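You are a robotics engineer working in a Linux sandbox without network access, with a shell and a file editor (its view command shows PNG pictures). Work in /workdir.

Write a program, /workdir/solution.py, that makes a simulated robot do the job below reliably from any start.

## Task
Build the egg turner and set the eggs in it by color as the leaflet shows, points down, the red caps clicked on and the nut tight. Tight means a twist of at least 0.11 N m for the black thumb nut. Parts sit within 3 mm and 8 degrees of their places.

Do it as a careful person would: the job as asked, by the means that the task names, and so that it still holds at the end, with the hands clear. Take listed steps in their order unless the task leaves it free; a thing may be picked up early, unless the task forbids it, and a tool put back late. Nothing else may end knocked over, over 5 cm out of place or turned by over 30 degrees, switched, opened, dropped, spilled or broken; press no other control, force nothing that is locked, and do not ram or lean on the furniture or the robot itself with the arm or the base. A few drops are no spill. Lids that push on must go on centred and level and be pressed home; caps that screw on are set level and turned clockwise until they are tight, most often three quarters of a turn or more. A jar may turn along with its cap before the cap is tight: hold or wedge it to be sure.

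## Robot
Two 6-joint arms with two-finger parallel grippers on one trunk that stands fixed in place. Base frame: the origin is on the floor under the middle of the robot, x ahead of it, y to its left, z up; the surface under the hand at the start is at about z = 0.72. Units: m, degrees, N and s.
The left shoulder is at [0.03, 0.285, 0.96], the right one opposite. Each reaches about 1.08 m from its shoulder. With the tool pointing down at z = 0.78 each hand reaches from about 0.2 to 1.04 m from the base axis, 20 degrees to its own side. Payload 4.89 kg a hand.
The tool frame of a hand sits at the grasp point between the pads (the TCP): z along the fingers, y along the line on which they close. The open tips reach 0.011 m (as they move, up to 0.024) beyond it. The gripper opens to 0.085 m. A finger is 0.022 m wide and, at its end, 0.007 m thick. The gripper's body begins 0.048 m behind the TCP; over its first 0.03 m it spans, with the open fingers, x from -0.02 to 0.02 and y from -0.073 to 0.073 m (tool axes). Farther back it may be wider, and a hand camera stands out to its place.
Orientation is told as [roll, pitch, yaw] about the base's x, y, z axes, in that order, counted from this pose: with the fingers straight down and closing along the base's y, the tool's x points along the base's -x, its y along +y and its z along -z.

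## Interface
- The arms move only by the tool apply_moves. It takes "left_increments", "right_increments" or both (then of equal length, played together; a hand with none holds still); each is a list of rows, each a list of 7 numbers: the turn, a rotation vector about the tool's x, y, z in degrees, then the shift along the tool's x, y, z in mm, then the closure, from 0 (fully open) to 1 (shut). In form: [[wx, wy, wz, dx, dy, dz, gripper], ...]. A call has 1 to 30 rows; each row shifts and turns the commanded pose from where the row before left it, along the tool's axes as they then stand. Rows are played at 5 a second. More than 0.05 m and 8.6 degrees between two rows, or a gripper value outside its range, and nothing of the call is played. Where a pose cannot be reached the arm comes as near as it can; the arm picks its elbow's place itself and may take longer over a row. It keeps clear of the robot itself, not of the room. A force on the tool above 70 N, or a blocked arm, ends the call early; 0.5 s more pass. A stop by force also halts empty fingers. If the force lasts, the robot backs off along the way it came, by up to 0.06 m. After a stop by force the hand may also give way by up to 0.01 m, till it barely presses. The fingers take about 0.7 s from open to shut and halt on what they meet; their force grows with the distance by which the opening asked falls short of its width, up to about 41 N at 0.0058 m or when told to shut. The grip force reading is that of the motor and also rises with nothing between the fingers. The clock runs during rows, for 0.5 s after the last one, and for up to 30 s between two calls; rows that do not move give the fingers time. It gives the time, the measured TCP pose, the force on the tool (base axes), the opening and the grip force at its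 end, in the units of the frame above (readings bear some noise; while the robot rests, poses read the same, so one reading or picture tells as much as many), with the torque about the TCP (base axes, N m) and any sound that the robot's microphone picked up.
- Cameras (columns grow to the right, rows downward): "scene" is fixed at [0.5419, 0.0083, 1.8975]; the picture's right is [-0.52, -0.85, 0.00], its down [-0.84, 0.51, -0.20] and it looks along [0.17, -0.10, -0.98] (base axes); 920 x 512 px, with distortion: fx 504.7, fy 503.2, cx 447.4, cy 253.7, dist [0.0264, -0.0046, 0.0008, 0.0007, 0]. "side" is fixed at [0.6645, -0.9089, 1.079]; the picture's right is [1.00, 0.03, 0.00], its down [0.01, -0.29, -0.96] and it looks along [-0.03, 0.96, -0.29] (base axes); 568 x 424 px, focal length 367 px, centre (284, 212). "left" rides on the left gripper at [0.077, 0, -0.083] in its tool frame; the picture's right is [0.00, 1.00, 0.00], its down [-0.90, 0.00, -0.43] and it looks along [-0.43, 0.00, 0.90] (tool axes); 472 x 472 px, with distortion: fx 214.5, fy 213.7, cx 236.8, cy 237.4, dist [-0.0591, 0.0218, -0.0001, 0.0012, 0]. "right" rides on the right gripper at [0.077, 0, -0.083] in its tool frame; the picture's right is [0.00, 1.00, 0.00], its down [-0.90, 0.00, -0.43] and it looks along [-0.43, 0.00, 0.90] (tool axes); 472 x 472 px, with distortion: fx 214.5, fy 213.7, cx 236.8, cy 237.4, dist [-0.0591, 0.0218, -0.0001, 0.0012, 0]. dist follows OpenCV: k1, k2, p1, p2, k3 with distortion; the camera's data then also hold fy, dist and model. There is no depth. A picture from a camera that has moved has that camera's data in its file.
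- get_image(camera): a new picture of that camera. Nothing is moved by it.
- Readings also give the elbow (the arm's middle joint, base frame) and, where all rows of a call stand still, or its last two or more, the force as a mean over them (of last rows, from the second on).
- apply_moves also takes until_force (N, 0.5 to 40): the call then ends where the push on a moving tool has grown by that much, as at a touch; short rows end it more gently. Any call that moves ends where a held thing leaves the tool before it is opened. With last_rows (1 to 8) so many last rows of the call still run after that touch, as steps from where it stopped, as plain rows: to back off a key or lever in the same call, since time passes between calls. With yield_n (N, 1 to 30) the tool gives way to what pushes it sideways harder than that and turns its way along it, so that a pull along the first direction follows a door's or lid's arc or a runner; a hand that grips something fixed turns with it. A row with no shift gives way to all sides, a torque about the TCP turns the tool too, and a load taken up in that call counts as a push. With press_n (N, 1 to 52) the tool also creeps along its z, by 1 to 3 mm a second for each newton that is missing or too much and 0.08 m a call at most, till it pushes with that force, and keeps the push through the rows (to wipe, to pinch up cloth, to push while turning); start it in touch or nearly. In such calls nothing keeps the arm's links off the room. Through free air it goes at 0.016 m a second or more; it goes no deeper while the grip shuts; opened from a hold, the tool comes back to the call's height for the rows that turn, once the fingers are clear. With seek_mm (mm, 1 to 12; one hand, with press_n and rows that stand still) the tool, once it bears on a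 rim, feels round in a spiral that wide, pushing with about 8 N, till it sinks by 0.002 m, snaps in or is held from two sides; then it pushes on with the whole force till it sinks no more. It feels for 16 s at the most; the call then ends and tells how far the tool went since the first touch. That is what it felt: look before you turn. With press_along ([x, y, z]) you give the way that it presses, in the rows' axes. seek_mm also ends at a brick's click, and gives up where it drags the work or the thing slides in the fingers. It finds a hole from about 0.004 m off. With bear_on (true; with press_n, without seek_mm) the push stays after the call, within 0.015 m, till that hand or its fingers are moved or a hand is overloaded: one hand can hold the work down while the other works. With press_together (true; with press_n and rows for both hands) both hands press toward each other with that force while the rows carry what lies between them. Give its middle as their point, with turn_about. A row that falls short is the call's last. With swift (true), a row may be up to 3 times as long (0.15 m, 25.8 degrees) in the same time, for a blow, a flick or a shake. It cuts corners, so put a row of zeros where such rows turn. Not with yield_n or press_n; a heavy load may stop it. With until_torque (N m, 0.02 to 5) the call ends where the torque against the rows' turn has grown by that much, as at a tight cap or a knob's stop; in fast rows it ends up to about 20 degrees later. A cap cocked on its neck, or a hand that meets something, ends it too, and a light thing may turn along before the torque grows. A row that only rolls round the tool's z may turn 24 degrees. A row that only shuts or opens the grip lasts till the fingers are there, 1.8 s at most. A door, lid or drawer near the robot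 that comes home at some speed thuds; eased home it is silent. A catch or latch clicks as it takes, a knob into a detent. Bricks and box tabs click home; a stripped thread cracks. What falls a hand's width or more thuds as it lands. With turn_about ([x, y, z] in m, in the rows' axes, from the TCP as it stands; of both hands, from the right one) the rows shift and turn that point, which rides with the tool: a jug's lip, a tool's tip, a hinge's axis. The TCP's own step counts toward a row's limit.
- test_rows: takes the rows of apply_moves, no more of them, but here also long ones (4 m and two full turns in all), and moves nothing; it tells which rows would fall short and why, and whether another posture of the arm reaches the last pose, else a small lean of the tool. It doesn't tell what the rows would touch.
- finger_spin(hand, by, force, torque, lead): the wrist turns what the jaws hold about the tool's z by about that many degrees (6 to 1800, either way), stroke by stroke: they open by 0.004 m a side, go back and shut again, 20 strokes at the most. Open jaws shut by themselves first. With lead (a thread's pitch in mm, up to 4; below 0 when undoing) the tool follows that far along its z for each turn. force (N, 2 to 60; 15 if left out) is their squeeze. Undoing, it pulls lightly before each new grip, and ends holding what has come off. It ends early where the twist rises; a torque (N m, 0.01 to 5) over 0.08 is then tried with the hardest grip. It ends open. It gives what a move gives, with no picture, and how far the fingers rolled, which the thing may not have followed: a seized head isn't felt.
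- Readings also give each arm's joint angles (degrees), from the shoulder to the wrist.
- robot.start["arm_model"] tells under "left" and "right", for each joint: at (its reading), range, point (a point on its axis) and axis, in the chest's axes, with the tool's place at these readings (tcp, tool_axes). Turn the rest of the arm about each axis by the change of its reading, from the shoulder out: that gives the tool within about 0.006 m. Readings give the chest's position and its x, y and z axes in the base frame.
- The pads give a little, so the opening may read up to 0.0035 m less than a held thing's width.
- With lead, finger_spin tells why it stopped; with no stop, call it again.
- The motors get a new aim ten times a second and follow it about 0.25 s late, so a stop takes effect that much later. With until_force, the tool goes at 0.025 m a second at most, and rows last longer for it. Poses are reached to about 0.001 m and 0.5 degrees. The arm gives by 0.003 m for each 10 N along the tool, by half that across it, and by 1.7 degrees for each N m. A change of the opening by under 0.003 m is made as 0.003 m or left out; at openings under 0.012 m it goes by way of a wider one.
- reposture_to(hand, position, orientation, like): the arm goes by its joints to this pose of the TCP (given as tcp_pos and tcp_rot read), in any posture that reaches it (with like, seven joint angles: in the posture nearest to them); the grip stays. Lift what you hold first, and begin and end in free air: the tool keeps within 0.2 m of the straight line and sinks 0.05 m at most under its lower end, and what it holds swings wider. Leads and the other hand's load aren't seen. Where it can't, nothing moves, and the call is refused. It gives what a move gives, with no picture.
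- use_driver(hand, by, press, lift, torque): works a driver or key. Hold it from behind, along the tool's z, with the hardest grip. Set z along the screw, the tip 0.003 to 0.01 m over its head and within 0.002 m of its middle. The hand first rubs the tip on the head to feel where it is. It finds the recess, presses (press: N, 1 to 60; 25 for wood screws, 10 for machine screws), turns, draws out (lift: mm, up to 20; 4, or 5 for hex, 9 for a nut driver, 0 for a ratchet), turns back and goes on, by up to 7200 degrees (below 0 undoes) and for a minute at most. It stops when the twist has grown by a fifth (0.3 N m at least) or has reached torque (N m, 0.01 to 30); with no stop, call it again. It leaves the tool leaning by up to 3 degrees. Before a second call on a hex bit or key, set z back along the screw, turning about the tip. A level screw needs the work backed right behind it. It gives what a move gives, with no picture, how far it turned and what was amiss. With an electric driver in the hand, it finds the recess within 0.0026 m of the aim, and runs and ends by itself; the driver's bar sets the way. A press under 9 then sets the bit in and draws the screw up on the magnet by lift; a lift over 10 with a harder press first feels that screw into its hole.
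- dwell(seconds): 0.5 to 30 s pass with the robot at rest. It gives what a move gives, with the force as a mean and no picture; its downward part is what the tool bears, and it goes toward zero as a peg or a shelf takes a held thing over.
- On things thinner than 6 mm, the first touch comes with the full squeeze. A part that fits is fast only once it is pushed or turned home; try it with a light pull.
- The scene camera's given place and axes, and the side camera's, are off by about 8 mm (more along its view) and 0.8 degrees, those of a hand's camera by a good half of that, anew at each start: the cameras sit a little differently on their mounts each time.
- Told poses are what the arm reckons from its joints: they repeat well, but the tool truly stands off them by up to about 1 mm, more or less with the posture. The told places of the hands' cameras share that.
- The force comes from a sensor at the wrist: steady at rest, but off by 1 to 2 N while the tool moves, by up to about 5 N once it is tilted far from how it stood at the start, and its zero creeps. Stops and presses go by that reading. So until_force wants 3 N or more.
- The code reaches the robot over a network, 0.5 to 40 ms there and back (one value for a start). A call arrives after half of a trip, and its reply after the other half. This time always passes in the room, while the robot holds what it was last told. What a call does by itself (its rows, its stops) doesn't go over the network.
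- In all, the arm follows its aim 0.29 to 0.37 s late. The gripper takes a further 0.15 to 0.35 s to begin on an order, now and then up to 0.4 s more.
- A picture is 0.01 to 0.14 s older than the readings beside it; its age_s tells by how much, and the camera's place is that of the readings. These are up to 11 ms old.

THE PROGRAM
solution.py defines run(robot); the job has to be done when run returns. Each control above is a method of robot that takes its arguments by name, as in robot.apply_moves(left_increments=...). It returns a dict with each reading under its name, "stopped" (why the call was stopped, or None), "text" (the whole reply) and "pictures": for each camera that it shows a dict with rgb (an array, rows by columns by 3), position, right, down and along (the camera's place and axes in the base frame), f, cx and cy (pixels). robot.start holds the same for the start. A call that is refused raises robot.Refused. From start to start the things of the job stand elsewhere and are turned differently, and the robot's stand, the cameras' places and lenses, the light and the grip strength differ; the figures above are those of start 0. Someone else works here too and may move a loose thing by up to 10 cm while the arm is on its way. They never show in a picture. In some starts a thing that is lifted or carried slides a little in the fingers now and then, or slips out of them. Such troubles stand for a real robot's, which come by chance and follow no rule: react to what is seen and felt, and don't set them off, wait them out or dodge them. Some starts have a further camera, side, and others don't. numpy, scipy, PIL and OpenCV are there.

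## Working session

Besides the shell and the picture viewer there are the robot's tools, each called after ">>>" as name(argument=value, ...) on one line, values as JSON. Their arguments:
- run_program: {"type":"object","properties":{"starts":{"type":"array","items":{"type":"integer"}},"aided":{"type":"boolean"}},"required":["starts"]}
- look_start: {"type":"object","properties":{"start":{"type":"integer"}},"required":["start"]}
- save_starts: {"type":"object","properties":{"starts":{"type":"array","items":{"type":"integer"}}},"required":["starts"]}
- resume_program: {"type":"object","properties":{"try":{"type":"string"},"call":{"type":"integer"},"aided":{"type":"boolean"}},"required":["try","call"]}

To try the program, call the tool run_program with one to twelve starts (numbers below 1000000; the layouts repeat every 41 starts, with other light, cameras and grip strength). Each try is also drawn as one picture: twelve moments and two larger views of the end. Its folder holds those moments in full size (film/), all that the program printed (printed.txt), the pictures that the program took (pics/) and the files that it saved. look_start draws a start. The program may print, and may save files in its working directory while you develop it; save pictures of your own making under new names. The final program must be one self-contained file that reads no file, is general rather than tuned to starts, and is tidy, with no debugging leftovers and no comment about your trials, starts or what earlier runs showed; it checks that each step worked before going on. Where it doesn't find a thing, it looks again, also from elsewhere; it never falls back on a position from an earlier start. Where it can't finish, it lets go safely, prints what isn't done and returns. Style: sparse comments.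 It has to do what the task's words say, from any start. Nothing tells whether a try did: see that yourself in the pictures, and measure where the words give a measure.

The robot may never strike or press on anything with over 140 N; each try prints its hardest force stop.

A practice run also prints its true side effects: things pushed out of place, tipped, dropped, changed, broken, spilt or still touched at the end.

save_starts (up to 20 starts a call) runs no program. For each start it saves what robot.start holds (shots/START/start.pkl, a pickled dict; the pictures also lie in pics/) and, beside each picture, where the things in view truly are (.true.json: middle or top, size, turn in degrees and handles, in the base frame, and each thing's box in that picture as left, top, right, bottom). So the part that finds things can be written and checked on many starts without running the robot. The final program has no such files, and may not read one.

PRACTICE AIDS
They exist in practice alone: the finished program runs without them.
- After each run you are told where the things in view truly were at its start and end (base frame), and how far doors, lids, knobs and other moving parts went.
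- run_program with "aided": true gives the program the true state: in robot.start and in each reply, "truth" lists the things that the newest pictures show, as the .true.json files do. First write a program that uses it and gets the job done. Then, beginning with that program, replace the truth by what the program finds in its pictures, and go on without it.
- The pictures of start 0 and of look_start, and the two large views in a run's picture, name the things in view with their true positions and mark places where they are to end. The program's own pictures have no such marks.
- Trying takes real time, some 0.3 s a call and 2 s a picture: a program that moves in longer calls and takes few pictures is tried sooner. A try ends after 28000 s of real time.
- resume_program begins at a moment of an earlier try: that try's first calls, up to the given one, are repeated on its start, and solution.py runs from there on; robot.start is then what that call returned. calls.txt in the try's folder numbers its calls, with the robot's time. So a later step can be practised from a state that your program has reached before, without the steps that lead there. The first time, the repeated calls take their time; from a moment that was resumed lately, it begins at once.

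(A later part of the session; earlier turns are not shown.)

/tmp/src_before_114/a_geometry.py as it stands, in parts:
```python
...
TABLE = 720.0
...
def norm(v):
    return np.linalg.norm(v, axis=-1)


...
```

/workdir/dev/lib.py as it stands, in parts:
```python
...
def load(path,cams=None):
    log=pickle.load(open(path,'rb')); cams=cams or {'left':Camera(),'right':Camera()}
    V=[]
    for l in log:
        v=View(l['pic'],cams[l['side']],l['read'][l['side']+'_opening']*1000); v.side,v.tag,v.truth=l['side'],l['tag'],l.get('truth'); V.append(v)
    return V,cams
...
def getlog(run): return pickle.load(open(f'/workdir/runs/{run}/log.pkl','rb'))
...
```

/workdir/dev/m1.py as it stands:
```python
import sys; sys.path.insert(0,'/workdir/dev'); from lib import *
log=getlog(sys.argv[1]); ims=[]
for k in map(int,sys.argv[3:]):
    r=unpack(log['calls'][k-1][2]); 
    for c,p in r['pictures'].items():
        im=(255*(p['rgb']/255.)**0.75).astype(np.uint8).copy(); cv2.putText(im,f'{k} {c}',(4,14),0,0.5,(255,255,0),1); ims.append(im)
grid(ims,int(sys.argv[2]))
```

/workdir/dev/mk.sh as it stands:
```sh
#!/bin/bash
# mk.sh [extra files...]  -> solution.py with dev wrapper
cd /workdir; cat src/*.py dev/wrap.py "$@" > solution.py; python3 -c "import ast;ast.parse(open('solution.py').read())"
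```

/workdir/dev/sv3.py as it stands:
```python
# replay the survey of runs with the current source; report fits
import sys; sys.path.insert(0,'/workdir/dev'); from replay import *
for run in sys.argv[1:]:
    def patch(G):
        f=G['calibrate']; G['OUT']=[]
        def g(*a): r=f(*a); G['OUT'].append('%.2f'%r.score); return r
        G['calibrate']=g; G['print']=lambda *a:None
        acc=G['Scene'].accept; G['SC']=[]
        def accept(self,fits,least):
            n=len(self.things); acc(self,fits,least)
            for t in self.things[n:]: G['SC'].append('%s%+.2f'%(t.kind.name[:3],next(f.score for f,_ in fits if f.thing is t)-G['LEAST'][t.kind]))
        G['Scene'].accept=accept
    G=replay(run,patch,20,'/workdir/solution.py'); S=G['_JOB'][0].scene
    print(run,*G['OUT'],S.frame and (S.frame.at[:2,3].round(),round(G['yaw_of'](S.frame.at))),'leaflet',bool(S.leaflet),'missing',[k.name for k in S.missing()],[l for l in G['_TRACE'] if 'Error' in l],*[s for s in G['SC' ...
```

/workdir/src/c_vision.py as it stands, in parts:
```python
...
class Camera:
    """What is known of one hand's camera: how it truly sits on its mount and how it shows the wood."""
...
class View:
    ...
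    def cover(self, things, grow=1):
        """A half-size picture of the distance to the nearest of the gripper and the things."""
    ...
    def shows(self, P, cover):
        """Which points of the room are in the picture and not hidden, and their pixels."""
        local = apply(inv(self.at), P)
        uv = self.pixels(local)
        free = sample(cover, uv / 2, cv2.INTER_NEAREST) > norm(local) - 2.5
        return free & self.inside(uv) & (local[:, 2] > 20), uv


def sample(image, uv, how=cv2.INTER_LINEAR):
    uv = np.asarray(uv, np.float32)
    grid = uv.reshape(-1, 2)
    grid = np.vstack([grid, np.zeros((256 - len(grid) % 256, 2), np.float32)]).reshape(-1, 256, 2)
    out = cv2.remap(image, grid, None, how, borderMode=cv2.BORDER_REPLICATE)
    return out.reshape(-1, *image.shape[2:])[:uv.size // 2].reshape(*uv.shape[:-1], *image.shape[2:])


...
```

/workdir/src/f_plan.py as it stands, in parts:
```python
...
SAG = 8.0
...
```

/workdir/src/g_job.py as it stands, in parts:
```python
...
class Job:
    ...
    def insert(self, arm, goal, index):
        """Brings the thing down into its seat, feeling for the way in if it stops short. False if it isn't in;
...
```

>>> save_starts(starts=[1042,1043,1044,1045,1046,1047,1048,1049,1050,1051,1052,1053,1054,1055,1056,1057,1058,1059,1060,1061])

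```text
shots/1042: start.pkl, pics/000_scene.true.json, pics/000_right.true.json, pics/000_left.true.json, pics/000_side.true.json
shots/1043: start.pkl, pics/000_scene.true.json, pics/000_right.true.json, pics/000_left.true.json, pics/000_side.true.json
shots/1044: start.pkl, pics/000_scene.true.json, pics/000_right.true.json, pics/000_left.true.json, pics/000_side.true.json
shots/1045: start.pkl, pics/000_scene.true.json, pics/000_right.true.json, pics/000_left.true.json, pics/000_side.true.json
shots/1046: start.pkl, pics/000_scene.true.json, pics/000_right.true.json, pics/000_left.true.json, pics/000_side.true.json
shots/1047: start.pkl, pics/000_scene.true.json, pics/000_right.true.json, pics/000_left.true.json, pics/000_side.true.json
shots/1048: start.pkl, pics/000_scene.true.json, pics/000_right.true.json, pics/000_left.true.json, pics/000_side.true.json
shots/1049: start.pkl, pics/000_scene.true.json, pics/000_right.true.json, pics/000_left.true.json, pics/000_side.true.json
shots/1050: start.pkl, pics/000_scene.true.json, pics/000_right.true.json, pics/000_left.true.json, pics/000_side.true.json
shots/1051: start.pkl, pics/000_scene.true.json, pics/000_right.true.json, pics/000_left.true.json, pics/000_side.true.json
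shots/1052: start.pkl, pics/000_scene.true.json, pics/000_right.true.json, pics/000_left.true.json, pics/000_side.true.json
shots/1053: start.pkl, pics/000_scene.true.json, pics/000_right.true.json, pics/000_left.true.json, pics/000_side.true.json
shots/1054: start.pkl, pics/000_scene.true.json, pics/000_right.true.json, pics/000_left.true.json, pics/000_side.true.json
shots/1055: start.pkl, pics/000_scene.true.json, pics/000_right.true.json, pics/000_left.true.json, pics/000_side.true.json
shots/1056: start.pkl, pics/000_scene.true.json, pics/000_right.true.json, pics/000_left.true.json, pics/000_side.true.json
shots/1057: start.pkl, pics/000_scene.true.json, pics/000_right.true.json, pics/000_left.true.json, pics/000_side.true.json
shots/1058: start.pkl, pics/000_scene.true.json, pics/000_right.true.json, pics/000_left.true.json, pics/000_side.true.json
shots/1059: start.pkl, pics/000_scene.true.json, pics/000_right.true.json, pics/000_left.true.json, pics/000_side.true.json
shots/1060: start.pkl, pics/000_scene.true.json, pics/000_right.true.json, pics/000_left.true.json, pics/000_side.true.json
shots/1061: start.pkl, pics/000_scene.true.json, pics/000_right.true.json, pics/000_left.true.json, pics/000_side.true.json
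```

>>> save_starts(starts=[1062,1063,1064,1066,1067,1068,1069,1070,1071,1072,1073,1074,1075,1076,1077,1078,1079,1080,1081,1082])

```text
shots/1062: start.pkl, pics/000_scene.true.json, pics/000_right.true.json, pics/000_left.true.json, pics/000_side.true.json
shots/1063: start.pkl, pics/000_scene.true.json, pics/000_right.true.json, pics/000_left.true.json, pics/000_side.true.json
shots/1064: start.pkl, pics/000_scene.true.json, pics/000_right.true.json, pics/000_left.true.json, pics/000_side.true.json
shots/1066: start.pkl, pics/000_scene.true.json, pics/000_right.true.json, pics/000_left.true.json, pics/000_side.true.json
shots/1067: start.pkl, pics/000_scene.true.json, pics/000_right.true.json, pics/000_left.true.json, pics/000_side.true.json
shots/1068: start.pkl, pics/000_scene.true.json, pics/000_right.true.json, pics/000_left.true.json, pics/000_side.true.json
shots/1069: start.pkl, pics/000_scene.true.json, pics/000_right.true.json, pics/000_left.true.json, pics/000_side.true.json
shots/1070: start.pkl, pics/000_scene.true.json, pics/000_right.true.json, pics/000_left.true.json, pics/000_side.true.json
shots/1071: start.pkl, pics/000_scene.true.json, pics/000_right.true.json, pics/000_left.true.json, pics/000_side.true.json
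shots/1072: start.pkl, pics/000_scene.true.json, pics/000_right.true.json, pics/000_left.true.json, pics/000_side.true.json
shots/1073: start.pkl, pics/000_scene.true.json, pics/000_right.true.json, pics/000_left.true.json, pics/000_side.true.json
shots/1074: start.pkl, pics/000_scene.true.json, pics/000_right.true.json, pics/000_left.true.json, pics/000_side.true.json
shots/1075: start.pkl, pics/000_scene.true.json, pics/000_right.true.json, pics/000_left.true.json, pics/000_side.true.json
shots/1076: start.pkl, pics/000_scene.true.json, pics/000_right.true.json, pics/000_left.true.json, pics/000_side.true.json
shots/1077: start.pkl, pics/000_scene.true.json, pics/000_right.true.json, pics/000_left.true.json, pics/000_side.true.json
shots/1078: start.pkl, pics/000_scene.true.json, pics/000_right.true.json, pics/000_left.true.json, pics/000_side.true.json
shots/1079: start.pkl, pics/000_scene.true.json, pics/000_right.true.json, pics/000_left.true.json, pics/000_side.true.json
shots/1080: start.pkl, pics/000_scene.true.json, pics/000_right.true.json, pics/000_left.true.json, pics/000_side.true.json
shots/1081: start.pkl, pics/000_scene.true.json, pics/000_right.true.json, pics/000_left.true.json, pics/000_side.true.json
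shots/1082: start.pkl, pics/000_scene.true.json, pics/000_right.true.json, pics/000_left.true.json, pics/000_side.true.json
```

```bash
cd /workdir; cat > dev/lt.py <<'E'
import sys; sys.path.insert(0,'/workdir/dev'); from lib import *
rows=[]
for d in sorted(glob.glob('shots/*'),key=lambda d:int(d[6:])):
    n=int(d[6:]); st=pickle.load(open(d+'/start.pkl','rb')); P=st['pictures']
    cams={s:Camera() for s in ('left','right')}; V=[View(P[s],cams[s],85) for s in cams]
    V=[View(P[s],cams[s],85) for s in cams]
    tr={t['name']:t for s in ('scene','left','right') for t in (lambda j: j if isinstance(j,list) else j.get('things',j))(json.load(open(f'{d}/pics/000_{s}.true.json')))}
    fr=[t for k,t in tr.items() if 'frame' in k]; c=np.array(fr[0]['centre'][:2])*1000+(50,0)
    G=np.array([(c[0]+x,c[1]+y,TABLE) for x in range(-380,200,20) for y in range(-580,581,20)]); m=[]
    for v in V:
        ok,uv=v.shows(G,v.cover([],3)); rgb=sample(v.image,uv[ok]); t=sample(v.tints,uv[ok]); w=norm(t[:,:2])<0.25
        g=v.image[...,1]; noise=np.median(np.abs(sample(g-cv2.blur(g,(3,3)),uv[ok][w],cv2.INTER_NEAREST)))
        gr=np.log(g+8); s1,s2=(np.percentile(np.abs(cv2.Laplacian(cv2.GaussianBlur(gr,(0,0),s),-1)),99.5) for s in (0.7,2.5))
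        m.append([np.median(rgb[w,1]),np.percentile(rgb[w,1],5),np.percentile(rgb[w,1],95),*v.camera.wood,noise,s1/s2,(v.image.min(2)>250).mean()*100])
    rows.append((n,*np.array(m).T.ravel()))
R=np.array(rows); np.save('/tmp/lt.npy',R)
names='med lo hi rg bg noise sharp clip'.split()
def show(name,val):
    o=np.argsort(val); print(name,'low',[(int(R[k,0]),round(float(val[k]),2)) for k in o[:5]],'median %.2f'%np.median(val),'high',[(int(R[k,0]),round(float(val[k]),2)) for k in o[-5:]])
for k,nm in enumerate(names):
    a=R[:,1+2*k:3+2*k]; show(nm+' min',a.min(1)) if nm in('med','lo','sharp','rg','bg') else 0; show(nm+' max',a.max(1)) if nm not in('lo','sharp') else 0
show('ratio',(R[:,5:7]/R[:,3:5]).max(1))
E
python3 dev/lt.py
```

```text
Traceback (most recent call last):
  File "/workdir/dev/lt.py", line 8, in <module>
    fr=[t for k,t in tr.items() if 'frame' in k]; c=np.array(fr[0]['centre'][:2])*1000+(50,0)
                                                             ~~^^^
IndexError: list index out of range
```

```bash
cd /workdir; python3 - <<'E'
import json
j=json.load(open('shots/1001/pics/000_scene.true.json')); print(type(j)); print(str(j)[:300]); print([t['name'] for t in (j if isinstance(j,list) else j['things'])])
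E
sed -i "s/c=np.array(fr\[0\]\['centre'\]\[:2\])\*1000+(50,0)/c=(np.array(fr[0]['centre'][:2])*1000+(50,0) if fr else np.array([np.mean([t['centre'][0] for t in tr.values()])*1000+40,80]))/" dev/lt.py; python3 dev/lt.py
```

```text
<class 'dict'>
{'time_s': 0.0, 'things': [{'name': 'yellow egg cradle', 'centre': [0.661, 0.254, 0.752], 'size': [0.046, 0.188, 0.064], 'yaw': 95.0, 'tilt': 0, 'foot_top_z': [0.72, 0.784], 'box': [313, 357, 367, 438]}, {'name': 'yellow egg cradle', 'centre': [0.917, 0.356, 0.752], 'size': [0.046, 0.188, 0.064], 'y
['yellow egg cradle', 'yellow egg cradle', 'yellow egg cradle', 'turner motor', 'blue link bar', 'brown setting egg', 'brown setting egg', 'blue setting egg', 'blue setting egg', 'white setting egg', 'white setting egg', 'red pin cap', 'red pin cap', 'red pin cap', 'black thumb nut', 'six-cup egg board']
med min low [(1037, 45.83), (1077, 49.12), (1002, 49.92), (6, 50.63), (1031, 53.44)] median 72.47 high [(1081, 95.07), (1017, 95.66), (1007, 96.19), (4, 97.21), (1041, 97.22)]
med max low [(1031, 57.61), (9, 59.64), (1026, 60.66), (34, 61.24), (24, 61.67)] median 80.88 high [(1041, 103.7), (1039, 105.32), (1035, 106.7), (1, 108.31), (38, 108.88)]
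lo min low [(1045, 21.41), (1044, 22.64), (1067, 26.1), (9, 27.14), (1037, 27.75)] median 40.30 high [(1068, 55.17), (38, 60.87), (1049, 64.25), (1041, 66.2), (1081, 68.0)]
hi max low [(1031, 76.16), (1047, 78.87), (9, 80.83), (24, 81.76), (1056, 82.0)] median 104.88 high [(39, 138.07), (1025, 140.39), (1011, 145.86), (1064, 149.53), (1, 154.67)]
rg min low [(14, 0.27), (20, 0.32), (13, 0.32), (1078, 0.33), (1074, 0.33)] median 0.38 high [(1044, 0.43), (1020, 0.43), (34, 0.43), (1038, 0.44), (1018, 0.45)]
rg max low [(1078, 0.34), (1074, 0.34), (1012, 0.35), (20, 0.35), (32, 0.35)] median 0.40 high [(1038, 0.45), (1081, 0.45), (36, 0.46), (34, 0.47), (9, 0.55)]
bg min low [(9, -0.66), (1045, -0.6), (1056, -0.6), (1044, -0.6), (11, -0.59)] median -0.53 high [(1068, -0.46), (1049, -0.46), (1007, -0.46), (1048, -0.45), (1074, -0.45)]
bg max low [(9, -0.58), (1044, -0.58), (1056, -0.58), (1045, -0.58), (1008, -0.58)] median -0.51 high [(1078, -0.45), (1048, -0.45), (14, -0.44), (1074, -0.44), (1015, -0.43)]
noise max low [(24, 0.67), (2, 0.78), (8, 0.78), (1033, 0.78), (1060, 0.78)] median 1.22 high [(1009, 1.78), (1061, 1.78), (1075, 1.78), (1025, 1.89), (22, 2.0)]
sharp min low [(1019, 3.75), (1014, 3.77), (2, 3.79), (1074, 3.91), (1013, 3.98)] median 5.32 high [(20, 7.06), (32, 7.25), (1009, 7.3), (37, 7.32), (34, 8.11)]
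clip max low [(2, 0.0), (5, 0.0), (13, 0.0), (9, 0.0), (30, 0.0)] median 0.08 high [(1064, 3.99), (39, 4.01), (19, 4.22), (29, 5.45), (27, 8.2)]
ratio low [(1041, 1.71), (1049, 1.75), (17, 1.78), (1081, 1.79), (1005, 1.82)] median 2.41 high [(1012, 3.54), (1044, 3.59), (1016, 3.78), (20, 3.8), (1045, 4.08)]
```

```bash
cd /workdir; dev/mk.sh; python3 dev/sv3.py 018_start139 018_start145
```

```text
018_start139 0.89 0.92 (array([790., 100.]), 0) leaflet True missing [] [] cap+0.07
018_start145 0.89 0.86 (array([790.,  -1.]), 0) leaflet True missing [] []
```

>>> run_program(starts=[1037,1077,1031,1045,1044,1016,1064,1025,1019,1014,1074,193])

```text
start 1037: the program ran to its end; ended at 781 s after 308 calls; force stops 0; side effects: none; picture: runs/026_start1037/film.png
truly, at the start (base frame, m): yellow egg cradle middle [0.783, 0.31, 0.752], turned -84.0 degrees; yellow egg cradle middle [0.598, 0.395, 0.752], turned -93.0 degrees; yellow egg cradle middle [0.586, 0.486, 0.752], turned -96.0 degrees; turner motor middle [0.495, -0.352, 0.758], turned 165.0 degrees; blue link bar middle [0.626, 0.601, 0.731], turned -7.0 degrees; brown setting egg middle [0.703, -0.195, 0.758], turned -90.0 degrees; brown setting egg middle [0.677, -0.35, 0.748], turned -90.0 degrees; blue setting egg middle [0.628, -0.12, 0.758], turned -90.0 degrees; blue setting egg middle [0.776, -0.29, 0.748], turned -107.0 degrees; white setting egg middle [0.703, -0.12, 0.758], turned -90.0 degrees; white setting egg middle [0.51, -0.108, 0.748], turned 76.0 degrees; red pin cap middle [0.834, -0.024, 0.728], turned -13.0 degrees; red pin cap middle [0.806, -0.109, 0.728], turned -31.0 degrees; red pin cap middle [0.795, -0.172, 0.728], turned -77.0 degrees; black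 thumb nut middle [0.841, -0.336, 0.727], turned 138.0 degrees; egg turner frame middle [0.69, 0.1, 0.751], turned -90.0 degrees
truly, at the end (base frame, m): yellow egg cradle middle [0.691, 0.065, 0.772], turned -90.0 degrees; yellow egg cradle middle [0.69, 0.135, 0.772], turned -90.0 degrees; yellow egg cradle middle [0.69, 0.205, 0.772], turned -90.0 degrees; turner motor middle [0.766, -0.006, 0.766], turned -90.0 degrees; blue link bar middle [0.765, 0.099, 0.797], turned -89.0 degrees; brown setting egg middle [0.726, 0.205, 0.763], turned -75.0 degrees; brown setting egg middle [0.653, 0.205, 0.763], turned -45.0 degrees; blue setting egg middle [0.727, 0.135, 0.763], turned -60.0 degrees; blue setting egg middle [0.653, 0.135, 0.763], turned -77.0 degrees; white setting egg middle [0.728, 0.065, 0.763], turned -75.0 degrees; white setting egg middle [0.654, 0.065, 0.767], turned -52.0 degrees; red pin cap middle [0.766, 0.065, 0.802], turned 14.0 degrees; red pin cap middle [0.765, 0.135, 0.802], turned -16.0 degrees; red pin cap middle [0.765, 0.205, 0.802], turned -65.0 degrees; black thumb nut middle [0.766, -0.006, 0.801], turned 150.0 degrees; long white divider middle [0.72, -0.759, 0.75], turned 0.0 degrees
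front white egg: the fingers missed the white egg
the egg turner is built and loaded

start 1077: the program ran to its end; ended at 816 s after 307 calls; force stops 0; side effects: none; picture: runs/026_start1077/film.png
truly, at the start (base frame, m): yellow egg cradle middle [0.592, 0.312, 0.752], turned 85.0 degrees; yellow egg cradle middle [0.844, 0.19, 0.752], turned 3.0 degrees; yellow egg cradle middle [0.58, 0.429, 0.752], turned -64.0 degrees; turner motor middle [0.907, -0.237, 0.758], turned 178.0 degrees; blue link bar middle [0.79, 0.544, 0.731], turned 129.0 degrees; brown setting egg middle [0.726, -0.225, 0.758], turned -92.0 degrees; brown setting egg middle [0.567, -0.251, 0.748], turned -102.0 degrees; blue setting egg middle [0.554, 0.026, 0.748], turned 91.0 degrees; blue setting egg middle [0.723, -0.3, 0.758], turned -92.0 degrees; white setting egg middle [0.728, -0.15, 0.758], turned -92.0 degrees; white setting egg middle [0.651, -0.223, 0.758], turned -92.0 degrees; red pin cap middle [0.849, 0.034, 0.728], turned -69.0 degrees; red pin cap middle [0.776, -0.079, 0.728], turned 123.0 degrees; red pin cap middle [0.858, -0.103, 0.728], turned 70.0 degrees; black thumb nut middle [0.665, -0.367, 0.727], turned -177.0 degrees; six-cup egg board middle [0.688, -0.224, 0.732], turned -92.0 degrees
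truly, at the end (base frame, m): yellow egg cradle middle [0.691, 0.205, 0.772], turned -90.0 degrees; yellow egg cradle middle [0.69, 0.135, 0.772], turned -90.0 degrees; yellow egg cradle middle [0.69, 0.065, 0.772], turned -90.0 degrees; turner motor middle [0.766, -0.005, 0.766], turned -91.0 degrees; blue link bar middle [0.765, 0.1, 0.797], turned 90.0 degrees; brown setting egg middle [0.728, 0.205, 0.763], turned -62.0 degrees; brown setting egg middle [0.654, 0.206, 0.763], turned -72.0 degrees; blue setting egg middle [0.727, 0.135, 0.763], turned 106.0 degrees; blue setting egg middle [0.653, 0.136, 0.763], turned -62.0 degrees; white setting egg middle [0.727, 0.065, 0.763], turned -77.0 degrees; white setting egg middle [0.653, 0.065, 0.763], turned -62.0 degrees; red pin cap middle [0.765, 0.065, 0.802], turned -72.0 degrees; red pin cap middle [0.765, 0.135, 0.802], turned 140.0 degrees; red pin cap middle [0.766, 0.205, 0.802], turned 83.0 degrees; black thumb nut middle [0.766, -0.005, 0.801], turned -161.0 degrees; long white divider middle [0.72, -0.759, 0.75], turned 0.0 degrees
link bar: the fingers missed the link bar
the egg turner is built and loaded

start 1031: the program ran to its end; ended at 814 s after 331 calls; force stops 0; side effects: none; picture: runs/026_start1031/film.png
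truly, at the start (base frame, m): yellow egg cradle middle [0.776, 0.293, 0.752], turned -91.0 degrees; yellow egg cradle middle [0.797, 0.387, 0.752], turned 89.0 degrees; yellow egg cradle middle [0.604, 0.453, 0.752], turned -88.0 degrees; turner motor middle [0.885, -0.224, 0.758], turned -81.0 degrees; blue link bar middle [0.799, 0.563, 0.731], turned 167.0 degrees; brown setting egg middle [0.784, -0.18, 0.748], turned 155.0 degrees; brown setting egg middle [0.622, -0.451, 0.741], turned -51.0 degrees; blue setting egg middle [0.592, -0.14, 0.758], turned -86.0 degrees; blue setting egg middle [0.793, -0.261, 0.748], turned 36.0 degrees; white setting egg middle [0.667, -0.135, 0.758], turned -86.0 degrees; white setting egg middle [0.597, -0.214, 0.758], turned -86.0 degrees; red pin cap middle [0.859, 0.081, 0.728], turned 14.0 degrees; red pin cap middle [0.85, 0.044, 0.728], turned 131.0 degrees; red pin cap middle [0.837, -0.022, 0.728], turned 32.0 degrees; black thumb nut middle [0.9, -0.348, 0.727], turned -52.0 degrees; six-cup egg board middle [0.634, -0.212, 0.732], turned -86.0 degrees
truly, at the end (base frame, m): yellow egg cradle middle [0.69, 0.135, 0.772], turned -90.0 degrees; yellow egg cradle middle [0.69, 0.205, 0.772], turned -90.0 degrees; yellow egg cradle middle [0.69, 0.065, 0.772], turned -90.0 degrees; turner motor middle [0.765, -0.005, 0.766], turned -91.0 degrees; blue link bar middle [0.765, 0.101, 0.797], turned 90.0 degrees; brown setting egg middle [0.654, 0.206, 0.763], turned -174.0 degrees; brown setting egg middle [0.727, 0.205, 0.763], turned -59.0 degrees; blue setting egg middle [0.653, 0.135, 0.763], turned -71.0 degrees; blue setting egg middle [0.727, 0.136, 0.763], turned 65.0 degrees; white setting egg middle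 [0.653, 0.066, 0.763], turned -71.0 degrees; white setting egg middle [0.727, 0.065, 0.763], turned -56.0 degrees; red pin cap middle [0.765, 0.065, 0.802], turned 21.0 degrees; red pin cap middle [0.765, 0.136, 0.802], turned 127.0 degrees; red pin cap middle [0.765, 0.205, 0.802], turned 50.0 degrees; black thumb nut middle [0.765, -0.005, 0.801], turned -38.0 degrees; long white divider middle [0.72, -0.759, 0.75], turned 0.0 degrees
the egg turner is built and loaded

start 1045: the program ran to its end; ended at 830 s after 314 calls; force stops 0; side effects: none; picture: runs/026_start1045/film.png
truly, at the start (base frame, m): yellow egg cradle middle [0.464, 0.471, 0.752], turned 83.0 degrees; yellow egg cradle middle [0.759, 0.76, 0.752], turned 104.0 degrees; yellow egg cradle middle [0.618, 0.56, 0.752], turned -92.0 degrees; turner motor middle [0.708, -0.287, 0.758], turned 87.0 degrees; blue link bar middle [0.629, 0.65, 0.731], turned 14.0 degrees; brown setting egg middle [0.661, -0.027, 0.758], turned -89.0 degrees; brown setting egg middle [0.394, -0.047, 0.748], turned -16.0 degrees; blue setting egg middle [0.585, 0.047, 0.758], turned -89.0 degrees; blue setting egg middle [0.744, -0.137, 0.748], turned -144.0 degrees; white setting egg middle [0.66, 0.048, 0.758], turned -89.0 degrees; white setting egg middle [0.39, 0.113, 0.748], turned 66.0 degrees; red pin cap middle [0.782, 0.075, 0.728], turned 59.0 degrees; red pin cap middle [0.836, 0.098, 0.728], turned -84.0 degrees; red pin cap middle [0.737, 0.048, 0.728], turned 101.0 degrees; black thumb nut middle [0.764, -0.204, 0.727], turned -68.0 degrees; egg turner frame middle [0.64, 0.25, 0.751], turned -90.0 degrees
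truly, at the end (base frame, m): yellow egg cradle middle [0.639, 0.285, 0.772], turned -90.0 degrees; yellow egg cradle middle [0.64, 0.356, 0.772], turned -90.0 degrees; yellow egg cradle middle [0.64, 0.215, 0.772], turned -90.0 degrees; turner motor middle [0.715, 0.145, 0.766], turned 89.0 degrees; blue link bar middle [0.715, 0.25, 0.797], turned -90.0 degrees; brown setting egg middle [0.603, 0.356, 0.763], turned -59.0 degrees; brown setting egg middle [0.677, 0.356, 0.763], turned 30.0 degrees; blue setting egg middle [0.676, 0.285, 0.763], turned -59.0 degrees; blue setting egg middle [0.602, 0.286, 0.763], turned -114.0 degrees; white setting egg middle [0.677, 0.215, 0.763], turned -74.0 degrees; white setting egg middle [0.603, 0.215, 0.763], turned 80.0 degrees; red pin cap middle [0.714, 0.285, 0.802], turned 76.0 degrees; red pin cap middle [0.715, 0.356, 0.802], turned -66.0 degrees; red pin cap middle [0.715, 0.215, 0.802], turned 118.0 degrees; black thumb nut middle [0.715, 0.145, 0.801], turned -52.0 degrees; long white divider middle [0.67, -0.651, 0.75], turned 0.0 degrees
the egg turner is built and loaded

start 1044: the program ran to its end; ended at 977 s after 376 calls; force stops 0; side effects: none; picture: runs/026_start1044/film.png
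truly, at the start (base frame, m): yellow egg cradle middle [0.762, 0.318, 0.752], turned 92.0 degrees; yellow egg cradle middle [0.823, 0.388, 0.752], turned -90.0 degrees; yellow egg cradle middle [0.806, 0.466, 0.752], turned -90.0 degrees; turner motor middle [0.695, -0.394, 0.758], turned 144.0 degrees; blue link bar middle [0.786, 0.572, 0.731], turned -174.0 degrees; brown setting egg middle [0.804, -0.21, 0.758], turned -88.0 degrees; brown setting egg middle [0.625, -0.265, 0.748], turned 24.0 degrees; blue setting egg middle [0.726, -0.138, 0.758], turned -88.0 degrees; blue setting egg middle [0.806, -0.285, 0.758], turned -88.0 degrees; white setting egg middle [0.917, -0.049, 0.741], turned 49.0 degrees; white setting egg middle [0.563, -0.057, 0.748], turned -150.0 degrees; red pin cap middle [0.914, 0.069, 0.728], turned -71.0 degrees; red pin cap middle [0.917, 0.032, 0.728], turned 9.0 degrees; red pin cap middle [0.902, -0.146, 0.728], turned 161.0 degrees; black thumb nut middle [0.994, -0.318, 0.727], turned 80.0 degrees; six-cup egg board middle [0.766, -0.212, 0.732], turned -88.0 degrees
truly, at the end (base frame, m): yellow egg cradle middle [0.789, 0.206, 0.772], turned -90.0 degrees; yellow egg cradle middle [0.79, 0.065, 0.772], turned -90.0 degrees; yellow egg cradle middle [0.789, 0.135, 0.772], turned -90.0 degrees; turner motor middle [0.865, -0.005, 0.766], turned 89.0 degrees; blue link bar middle [0.864, 0.1, 0.797], turned 90.0 degrees; brown setting egg middle [0.753, 0.206, 0.763], turned -57.0 degrees; brown setting egg middle [0.827, 0.206, 0.763], turned 54.0 degrees; blue setting egg middle [0.826, 0.135, 0.763], turned -58.0 degrees; blue setting egg middle [0.752, 0.135, 0.763], turned -58.0 degrees; white setting egg middle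 [0.827, 0.065, 0.763], turned 92.0 degrees; white setting egg middle [0.753, 0.066, 0.763], turned -150.0 degrees; red pin cap middle [0.865, 0.065, 0.802], turned -143.0 degrees; red pin cap middle [0.864, 0.206, 0.802], turned 24.0 degrees; red pin cap middle [0.864, 0.135, 0.802], turned 130.0 degrees; black thumb nut middle [0.865, -0.005, 0.801], turned 79.0 degrees
back white egg: the fingers met something over the white egg
cradle 1: the cradle slipped out
cap 2: the hand had to come again for the cap
the egg turner is built and loaded

start 1016: the program ran to its end; ended at 911 s after 347 calls; force stops 0; side effects: none; picture: runs/026_start1016/film.png
truly, at the start (base frame, m): yellow egg cradle middle [0.559, 0.29, 0.752], turned 112.0 degrees; yellow egg cradle middle [0.939, 0.302, 0.752], turned 8.0 degrees; yellow egg cradle middle [0.825, 0.46, 0.752], turned -98.0 degrees; turner motor middle [0.567, -0.37, 0.758], turned 139.0 degrees; blue link bar middle [0.677, 0.579, 0.731], turned -14.0 degrees; brown setting egg middle [0.856, -0.157, 0.748], turned -129.0 degrees; brown setting egg middle [0.723, -0.357, 0.741], turned 31.0 degrees; blue setting egg middle [0.62, -0.147, 0.758], turned -61.0 degrees; blue setting egg middle [0.924, -0.325, 0.748], turned 91.0 degrees; white setting egg middle [0.686, -0.111, 0.758], turned -61.0 degrees; white setting egg middle [0.656, -0.213, 0.758], turned -61.0 degrees; red pin cap middle [0.914, -0.018, 0.728], turned -70.0 degrees; red pin cap middle [0.904, -0.078, 0.728], turned -135.0 degrees; red pin cap middle [0.918, -0.16, 0.728], turned 84.0 degrees; black thumb nut middle [0.845, -0.293, 0.727], turned -103.0 degrees; egg turner frame middle [0.79, 0.1, 0.751], turned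 -90.0 degrees
truly, at the end (base frame, m): yellow egg cradle middle [0.79, 0.066, 0.772], turned -90.0 degrees; yellow egg cradle middle [0.79, 0.205, 0.772], turned -90.0 degrees; yellow egg cradle middle [0.79, 0.136, 0.772], turned -90.0 degrees; turner motor middle [0.865, -0.004, 0.766], turned 89.0 degrees; blue link bar middle [0.865, 0.1, 0.797], turned -89.0 degrees; brown setting egg middle [0.753, 0.205, 0.763], turned -109.0 degrees; brown setting egg middle [0.827, 0.205, 0.763], turned 115.0 degrees; blue setting egg middle [0.827, 0.136, 0.763], turned -62.0 degrees; blue setting egg middle [0.753, 0.136, 0.763], turned 121.0 degrees; white setting egg middle [0.827, 0.066, 0.763], turned -47.0 degrees; white setting egg middle [0.753, 0.066, 0.763], turned -32.0 degrees; red pin cap middle [0.865, 0.136, 0.802], turned 7.0 degrees; red pin cap middle [0.865, 0.066, 0.802], turned -165.0 degrees; red pin cap middle [0.865, 0.205, 0.802], turned 126.0 degrees; black thumb nut middle [0.865, -0.004, 0.801], turned -69.0 degrees
front brown egg: the brown egg wasn't where it had been
the egg turner is built and loaded

start 1064: the program ran to its end; ended at 849 s after 320 calls; force stops 0; side effects: none; picture: runs/026_start1064/film.png
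truly, at the start (base frame, m): yellow egg cradle middle [0.585, 0.569, 0.752], turned 111.0 degrees; yellow egg cradle middle [0.781, 0.421, 0.752], turned 6.0 degrees; yellow egg cradle middle [0.797, 0.67, 0.752], turned -108.0 degrees; turner motor middle [0.432, -0.058, 0.758], turned 65.0 degrees; blue link bar middle [0.817, 0.838, 0.731], turned -31.0 degrees; brown setting egg middle [0.715, 0.067, 0.748], turned -117.0 degrees; brown setting egg middle [0.359, 0.116, 0.748], turned -41.0 degrees; blue setting egg middle [0.571, 0.176, 0.742], turned -91.0 degrees; blue setting egg middle [0.649, -0.022, 0.758], turned -88.0 degrees; white setting egg middle [0.721, 0.141, 0.748], turned 168.0 degrees; white setting egg middle [0.572, 0.05, 0.758], turned -88.0 degrees; red pin cap middle [0.81, 0.199, 0.728], turned -27.0 degrees; red pin cap middle [0.802, 0.274, 0.728], turned -101.0 degrees; red pin cap middle [0.771, 0.217, 0.728], turned -165.0 degrees; black thumb nut middle [0.67, -0.145, 0.727], turned -108.0 degrees; six-cup egg board middle [0.609, 0.052, 0.732], turned -88.0 degrees
truly, at the end (base frame, m): yellow egg cradle middle [0.639, 0.455, 0.772], turned -90.0 degrees; yellow egg cradle middle [0.64, 0.385, 0.772], turned -90.0 degrees; yellow egg cradle middle [0.64, 0.315, 0.772], turned -90.0 degrees; turner motor middle [0.715, 0.245, 0.766], turned 90.0 degrees; blue link bar middle [0.715, 0.35, 0.797], turned -89.0 degrees; brown setting egg middle [0.602, 0.455, 0.763], turned -87.0 degrees; brown setting egg middle [0.676, 0.455, 0.763], turned 4.0 degrees; blue setting egg middle [0.677, 0.385, 0.763], turned 118.0 degrees; blue setting egg middle [0.603, 0.385, 0.763], turned -58.0 degrees; white setting egg middle [0.677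, 0.315, 0.763], turned -177.0 degrees; white setting egg middle [0.603, 0.315, 0.763], turned -58.0 degrees; red pin cap middle [0.715, 0.385, 0.802], turned -14.0 degrees; red pin cap middle [0.715, 0.315, 0.802], turned -104.0 degrees; red pin cap middle [0.714, 0.455, 0.802], turned -149.0 degrees; black thumb nut middle [0.715, 0.245, 0.801], turned -82.0 degrees; long white divider middle [0.67, -0.551, 0.75], turned 0.0 degrees
cradle 1: the cradle slipped out
the egg turner is built and loaded

start 1025: the program ran to its end; ended at 798 s after 298 calls; force stops 0; side effects: none; picture: runs/026_start1025/film.png
truly, at the start (base frame, m): yellow egg cradle middle [0.742, 0.211, 0.752], turned -94.0 degrees; yellow egg cradle middle [0.817, 0.305, 0.752], turned -86.0 degrees; yellow egg cradle middle [0.726, 0.503, 0.752], turned -79.0 degrees; turner motor middle [1.021, -0.289, 0.758], turned 98.0 degrees; blue link bar middle [0.921, 0.406, 0.731], turned -167.0 degrees; brown setting egg middle [0.803, -0.295, 0.758], turned -90.0 degrees; brown setting egg middle [0.52, -0.301, 0.748], turned 93.0 degrees; blue setting egg middle [0.728, -0.22, 0.758], turned -90.0 degrees; blue setting egg middle [0.803, -0.37, 0.758], turned -90.0 degrees; white setting egg middle [0.868, -0.268, 0.748], turned 109.0 degrees; white setting egg middle [0.575, -0.201, 0.748], turned -72.0 degrees; red pin cap middle [0.96, -0.019, 0.728], turned 59.0 degrees; red pin cap middle [0.926, -0.106, 0.728], turned -85.0 degrees; red pin cap middle [0.947, -0.163, 0.728], turned 133.0 degrees; black thumb nut middle [0.883, -0.374, 0.727], turned 156.0 degrees; six-cup egg board middle [0.765, -0.295, 0.732], turned -90.0 degrees
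truly, at the end (base frame, m): yellow egg cradle middle [0.79, -0.035, 0.772], turned -90.0 degrees; yellow egg cradle middle [0.79, 0.034, 0.772], turned -90.0 degrees; yellow egg cradle middle [0.791, 0.104, 0.772], turned -90.0 degrees; turner motor middle [0.865, -0.106, 0.766], turned 89.0 degrees; blue link bar middle [0.865, -0.001, 0.797], turned 90.0 degrees; brown setting egg middle [0.828, 0.104, 0.763], turned -61.0 degrees; brown setting egg middle [0.754, 0.105, 0.763], turned 123.0 degrees; blue setting egg middle [0.827, 0.034, 0.763], turned -76.0 degrees; blue setting egg middle [0.753, 0.035, 0.763], turned -60.0 degrees; white setting egg middle [0.753, -0.035, 0.763], turned 124.0 degrees; white setting egg middle [0.827, -0.035, 0.763], turned -56.0 degrees; red pin cap middle [0.865, 0.034, 0.802], turned 109.0 degrees; red pin cap middle [0.866, 0.104, 0.802], turned -53.0 degrees; red pin cap middle [0.865, -0.035, 0.802], turned 162.0 degrees; black thumb nut middle [0.865, -0.106, 0.801], turned 59.0 degrees
cap 2: the hand had to come again for the cap
the egg turner is built and loaded

start 1019: the program ran to its end; ended at 1048 s after 411 calls; force stops 0; side effects: none; picture: runs/026_start1019/film.png
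truly, at the start (base frame, m): yellow egg cradle middle [0.785, 0.238, 0.752], turned -87.0 degrees; yellow egg cradle middle [0.781, 0.309, 0.752], turned -89.0 degrees; yellow egg cradle middle [0.571, 0.28, 0.752], turned 73.0 degrees; turner motor middle [0.977, -0.18, 0.758], turned 99.0 degrees; blue link bar middle [0.743, 0.484, 0.731], turned 16.0 degrees; brown setting egg middle [0.779, -0.244, 0.758], turned -82.0 degrees; brown setting egg middle [0.595, -0.293, 0.748], turned -43.0 degrees; blue setting egg middle [0.695, -0.18, 0.758], turned -82.0 degrees; blue setting egg middle [0.789, -0.319, 0.758], turned -82.0 degrees; white setting egg middle [0.769, -0.17, 0.758], turned -82.0 degrees; white setting egg middle [0.576, -0.215, 0.748], turned -52.0 degrees; red pin cap middle [0.866, 0.049, 0.728], turned -33.0 degrees; red pin cap middle [0.892, -0.182, 0.728], turned 28.0 degrees; red pin cap middle [0.86, -0.223, 0.728], turned 11.0 degrees; black thumb nut middle [0.866, -0.311, 0.727], turned -124.0 degrees; six-cup egg board middle [0.742, -0.249, 0.732], turned -82.0 degrees
truly, at the end (base frame, m): yellow egg cradle middle [0.737, 0.0, 0.772], turned -93.0 degrees; yellow egg cradle middle [0.739, 0.07, 0.772], turned -93.0 degrees; yellow egg cradle middle [0.744, 0.14, 0.772], turned -93.0 degrees; turner motor middle [0.808, -0.075, 0.766], turned 86.0 degrees; blue link bar middle [0.813, 0.03, 0.797], turned -93.0 degrees; brown setting egg middle [0.781, 0.138, 0.763], turned 163.0 degrees; brown setting egg middle [0.707, 0.142, 0.763], turned -16.0 degrees; blue setting egg middle [0.776, 0.068, 0.763], turned -55.0 degrees; blue setting egg middle [0.702, 0.072, 0.763], turned -55.0 degrees; white setting egg middle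 [0.7, 0.003, 0.763], turned -56.0 degrees; white setting egg middle [0.774, -0.002, 0.763], turned -39.0 degrees; red pin cap middle [0.812, -0.004, 0.802], turned -85.0 degrees; red pin cap middle [0.819, 0.136, 0.802], turned 34.0 degrees; red pin cap middle [0.814, 0.066, 0.802], turned 28.0 degrees; black thumb nut middle [0.808, -0.075, 0.801], turned -129.0 degrees
cradle 3: the cradle slipped out
thumb nut: the thumb nut lies badly in the hand
back brown egg: the frame seems to have moved
the egg turner is built and loaded

start 1014: the program ran to its end; ended at 890 s after 358 calls; force stops 0; side effects: none; picture: runs/026_start1014/film.png
truly, at the start (base frame, m): yellow egg cradle middle [0.721, 0.308, 0.752], turned -85.0 degrees; yellow egg cradle middle [0.819, 0.382, 0.752], turned -89.0 degrees; yellow egg cradle middle [0.746, 0.475, 0.752], turned -72.0 degrees; turner motor middle [0.593, -0.259, 0.758], turned 37.0 degrees; blue link bar middle [0.902, 0.602, 0.731], turned -154.0 degrees; brown setting egg middle [0.799, -0.183, 0.758], turned -89.0 degrees; brown setting egg middle [0.725, -0.259, 0.758], turned -89.0 degrees; blue setting egg middle [0.622, -0.102, 0.748], turned -151.0 degrees; blue setting egg middle [1.013, -0.209, 0.748], turned 80.0 degrees; white setting egg middle [0.798, -0.108, 0.758], turned -89.0 degrees; white setting egg middle [0.724, -0.184, 0.758], turned -89.0 degrees; red pin cap middle [0.946, 0.019, 0.728], turned 95.0 degrees; red pin cap middle [0.869, -0.103, 0.728], turned -86.0 degrees; red pin cap middle [0.905, -0.194, 0.728], turned 42.0 degrees; black thumb nut middle [0.725, -0.355, 0.727], turned 73.0 degrees; six-cup egg board middle [0.761, -0.184, 0.732], turned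 -89.0 degrees
truly, at the end (base frame, m): yellow egg cradle middle [0.791, 0.066, 0.772], turned -90.0 degrees; yellow egg cradle middle [0.79, 0.205, 0.772], turned -90.0 degrees; yellow egg cradle middle [0.791, 0.135, 0.772], turned -90.0 degrees; turner motor middle [0.865, -0.005, 0.766], turned 89.0 degrees; blue link bar middle [0.865, 0.1, 0.797], turned 90.0 degrees; brown setting egg middle [0.827, 0.205, 0.763], turned -74.0 degrees; brown setting egg middle [0.753, 0.205, 0.763], turned -59.0 degrees; blue setting egg middle [0.828, 0.135, 0.763], turned -151.0 degrees; blue setting egg middle [0.754, 0.135, 0.763], turned 110.0 degrees; white setting egg middle [0.828, 0.066, 0.763], turned -90.0 degrees; white setting egg middle [0.754, 0.066, 0.763], turned -74.0 degrees; red pin cap middle [0.866, 0.135, 0.802], turned 172.0 degrees; red pin cap middle [0.866, 0.066, 0.802], turned -139.0 degrees; red pin cap middle [0.865, 0.205, 0.802], turned 110.0 degrees; black thumb nut middle [0.865, -0.005, 0.801], turned 87.0 degrees
cradle 2: the cradle slipped out
cradle 2: the cradle slipped out
cap 3: the fingers missed the cap
the egg turner is built and loaded

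start 1074: the program ran to its end; ended at 829 s after 309 calls; force stops 0; side effects: none; picture: runs/026_start1074/film.png
truly, at the start (base frame, m): yellow egg cradle middle [0.616, 0.365, 0.752], turned 16.0 degrees; yellow egg cradle middle [0.904, 0.407, 0.752], turned 52.0 degrees; yellow egg cradle middle [0.662, 0.587, 0.752], turned 93.0 degrees; turner motor middle [0.618, -0.345, 0.758], turned -139.0 degrees; blue link bar middle [0.95, 0.513, 0.731], turned 1.0 degrees; brown setting egg middle [0.803, -0.195, 0.758], turned -90.0 degrees; brown setting egg middle [0.579, -0.133, 0.748], turned 171.0 degrees; blue setting egg middle [0.623, -0.001, 0.748], turned 48.0 degrees; blue setting egg middle [0.803, -0.27, 0.758], turned -90.0 degrees; white setting egg middle [0.803, -0.12, 0.758], turned -90.0 degrees; white setting egg middle [0.728, -0.195, 0.758], turned -90.0 degrees; red pin cap middle [0.935, 0.074, 0.728], turned -176.0 degrees; red pin cap middle [0.949, -0.123, 0.728], turned -103.0 degrees; red pin cap middle [0.933, -0.013, 0.728], turned -12.0 degrees; black thumb nut middle [0.71, -0.352, 0.727], turned -30.0 degrees; six-cup egg board middle [0.765, -0.195, 0.732], turned -90.0 degrees
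truly, at the end (base frame, m): yellow egg cradle middle [0.791, 0.065, 0.772], turned -90.0 degrees; yellow egg cradle middle [0.79, 0.135, 0.772], turned -90.0 degrees; yellow egg cradle middle [0.79, 0.205, 0.772], turned -90.0 degrees; turner motor middle [0.865, -0.005, 0.766], turned -91.0 degrees; blue link bar middle [0.865, 0.1, 0.797], turned -90.0 degrees; brown setting egg middle [0.753, 0.205, 0.763], turned -60.0 degrees; brown setting egg middle [0.827, 0.205, 0.763], turned -158.0 degrees; blue setting egg middle [0.827, 0.135, 0.763], turned 63.0 degrees; blue setting egg middle [0.753, 0.136, 0.763], turned -60.0 degrees; white setting egg middle [0.754, 0.065, 0.763], turned -75.0 degrees; white setting egg middle [0.828, 0.065, 0.763], turned -75.0 degrees; red pin cap middle [0.866, 0.065, 0.802], turned 148.0 degrees; red pin cap middle [0.865, 0.205, 0.802], turned -88.0 degrees; red pin cap middle [0.865, 0.135, 0.802], turned -53.0 degrees; black thumb nut middle [0.865, -0.005, 0.801], turned -10.0 degrees
cradle 1: the cradle wasn't where it had been
the egg turner is built and loaded

start 193: the program ran to its end; ended at 905 s after 343 calls; force stops 0; side effects: none; picture: runs/026_start193/film.png
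truly, at the start (base frame, m): yellow egg cradle middle [0.747, 0.299, 0.752], turned -93.0 degrees; yellow egg cradle middle [0.705, 0.395, 0.752], turned 85.0 degrees; yellow egg cradle middle [0.818, 0.587, 0.752], turned -87.0 degrees; turner motor middle [0.728, -0.396, 0.758], turned -165.0 degrees; blue link bar middle [0.882, 0.492, 0.731], turned 19.0 degrees; brown setting egg middle [0.7, -0.212, 0.758], turned -87.0 degrees; brown setting egg middle [0.658, -0.456, 0.741], turned -178.0 degrees; blue setting egg middle [0.621, -0.141, 0.758], turned -87.0 degrees; blue setting egg middle [0.819, -0.287, 0.748], turned 151.0 degrees; white setting egg middle [0.696, -0.137, 0.758], turned -87.0 degrees; white setting egg middle [0.625, -0.216, 0.758], turned -87.0 degrees; red pin cap middle [0.812, -0.08, 0.728], turned 94.0 degrees; red pin cap middle [0.886, -0.059, 0.728], turned -137.0 degrees; red pin cap middle [0.831, -0.215, 0.728], turned 29.0 degrees; black thumb nut middle [0.965, -0.396, 0.727], turned -120.0 degrees; six-cup egg board middle [0.663, -0.214, 0.732], turned -87.0 degrees
truly, at the end (base frame, m): yellow egg cradle middle [0.741, 0.135, 0.772], turned -90.0 degrees; yellow egg cradle middle [0.74, 0.205, 0.772], turned -90.0 degrees; yellow egg cradle middle [0.74, 0.065, 0.772], turned -90.0 degrees; turner motor middle [0.816, -0.005, 0.766], turned -91.0 degrees; blue link bar middle [0.815, 0.1, 0.797], turned -89.0 degrees; brown setting egg middle [0.703, 0.205, 0.763], turned -57.0 degrees; brown setting egg middle [0.777, 0.205, 0.763], turned -157.0 degrees; blue setting egg middle [0.778, 0.135, 0.763], turned -72.0 degrees; blue setting egg middle [0.704, 0.135, 0.763], turned -179.0 degrees; white setting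 egg middle [0.777, 0.065, 0.763], turned -71.0 degrees; white setting egg middle [0.703, 0.065, 0.763], turned -72.0 degrees; red pin cap middle [0.815, 0.065, 0.802], turned 113.0 degrees; red pin cap middle [0.816, 0.135, 0.802], turned -141.0 degrees; red pin cap middle [0.815, 0.205, 0.802], turned 65.0 degrees; black thumb nut middle [0.816, -0.005, 0.801], turned -102.0 degrees
thumb nut: the frame seems to have moved
the egg turner is built and loaded
```

```bash
cd /workdir; grep -n "ATTEMPT front white" -A48 runs/026_start1037/trace.txt | head -64 | grep -v "apply_moves.*open [0-9.]* *$" | sed 's/^[0-9]*[-:]//' | cut -c1-150; grep "add white" runs/026_start1037/trace.txt
```

```text
[265 695.7] === ATTEMPT front white egg
[267 698.6]    fit white egg score 0.95 sharp 0.95 seen 1.00 moved [ 0.01  0.49 -0.07] [ 1.5  -1.48 -0.03]
[267 698.6]  pick right cost 0.4 at [ 510.47 -107.31  761.15] lean 0 roll -21 thing lean 0
[269 702.7]    fit white egg score 0.00 sharp 0.23 seen 1.00 moved [ 1.79  0.03 -0.01] [ 0.02 -0.24  0.01]
[272 707.1]  search [ 510.47 -107.4   747.87] ['white egg']
[278 716.6]   add white egg [ 516.48 -177.57  743.72] lean 2 yaw 0
[278 716.6] !!! MISHAP the fingers missed the white egg
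[278 716.6] === ATTEMPT front white egg
[280 720.4]    fit white egg score 0.89 sharp 0.89 seen 1.00 moved [-0.02  0.03 -0.05] [-1.36 -1.88  0.27]
[280 720.4]  pick right cost 0.9 at [ 516.69 -177.41  756.94] lean 1 roll 107 thing lean 2
[282 724.6]    fit white egg score 0.52 sharp 0.67 seen 1.00 moved [0.05 0.59 0.22] [-1.35 -0.22  0.03]
[285 727.1]  gripped 42.5 force 9.2
[288 745.4]    fit frame score 0.72 sharp 0.90 seen 0.32 moved [ 0.65 -0.22 -0.1 ] [ 0.   -0.   -0.03]
[289 746.9]  lined up True white egg [-36.61 -35.03  59.6 ] lean [0.13 0.08]
[290 749.5]  lowered to -0.2 white egg [-36.73 -34.72  42.4 ] lean [0.13 0.08]
[290 749.5]  inserted True white egg [-36.73 -34.72  42.4 ] lean [0.13 0.08]
[293 752.0]    fit white egg score 0.88 sharp 0.88 seen 1.00 moved [ 0.17 -0.3  -0.  ] [-0.09 -0.31 -0.  ]
[293 752.0]  put white egg [-36.83 -35.3   42.6 ] lean [-0.09 -0.31]
[293 752.0] === REVIEW
[307 773.8]    cradle 1 True cradle [  0.3  -35.25  20.01] lean [-0.1   0.07] yaw 0.1
[307 773.8]    cradle 2 True cradle [ 0.06 34.84 20.06] lean [-0.12  0.14] yaw -0.1
[307 773.8]    cradle 3 True cradle [  0.64 105.09  19.96] lean [-0.13  0.19] yaw -0.1
[307 773.8]    motor True motor [  75.29 -105.31    7.98] lean [ 0.01 -0.1 ] yaw -90.2
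[307 773.8]    link bar True link bar [74.48  0.67 65.95] lean [-0.38  0.04] yaw 90.0
[307 773.8]    cap 1 True cap [ 75.2  -34.62  73.53] lean [0.51 0.76]
[307 773.8]    cap 2 True cap [73.96 35.27 73.59] lean [1.15 1.19]
[307 773.8]    cap 3 True cap [ 73.95 105.36  73.46] lean [ 0.22 -0.08]
[307 773.8]    thumb nut True thumb nut [  75.   -105.24   73.15] lean [-1.2   1.46]
[307 773.8]    back brown egg True brown egg [ 36.02 104.96  43.07] lean [ 0.06 -5.5 ]
[307 773.8]    front brown egg True brown egg [-37.34 104.72  42.45] lean [-3.26 -1.73]
[307 773.8]    back blue egg True blue egg [36.51 34.86 42.96] lean [ 0.15 -1.63]
[307 773.8]    front blue egg True blue egg [-37.32  34.74  43.08] lean [-1.55 -1.44]
[307 773.8]    back white egg True white egg [ 37.49 -34.62  43.07] lean [ 0.05 -0.61]
[307 773.8]    front white egg True white egg [-36.28 -34.93  42.16] lean [1.64 1.09]
[308 780.7] END cpu 152
[20 38.7]   add white egg [ 510.47 -107.89  747.95] lean 3 yaw 2
[20 38.7]   add white egg [ 702.56 -119.97  758.09] lean 1 yaw -1
[278 716.6]   add white egg [ 516.48 -177.57  743.72] lean 2 yaw 0
```

```bash
cd /workdir; python3 dev/m1.py 026_start1037 4 267 269 274 276 280 282 285 293; python3 - <<'E'
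import sys; sys.path.insert(0,'/workdir/dev'); from lib import *
log=getlog('026_start1037')
for k in range(266,273):
    n,kw,r=log['calls'][k-1]; print(k,n,{a:(len(b) if 'incr' in a else b) for a,b in kw.items()},r.get('time_s'),r.get('right_tcp_pos'),r.get('right_opening'),r.get('right_ft_force'),r.get('stopped'),r.get('heard'))
E
```

```text
266 apply_moves {'right_increments': 8} 698.6 [0.5103, -0.1061, 0.8312] 0.0592 [0.3, 0.9, -1.2] None None
267 get_image {'camera': 'right'} None None None None None None
268 apply_moves {'right_increments': 14, 'until_force': 5} 702.7 [0.5106, -0.1078, 0.7612] 0.0592 [0.0, 1.0, -0.1] None None
269 get_image {'camera': 'right'} None None None None None None
270 apply_moves {'right_increments': 1} 704.2 [0.5106, -0.1078, 0.7613] 0.0403 [0.1, 0.9, -0.4] None None
271 apply_moves {'right_increments': 1} 705.6 [0.5106, -0.1078, 0.7613] 0.0592 [0.0, 1.0, -0.2] None None
272 apply_moves {'right_increments': 4} 707.1 [0.5102, -0.1079, 0.8317] 0.0592 [-0.1, 0.8, -1.4] None None
```

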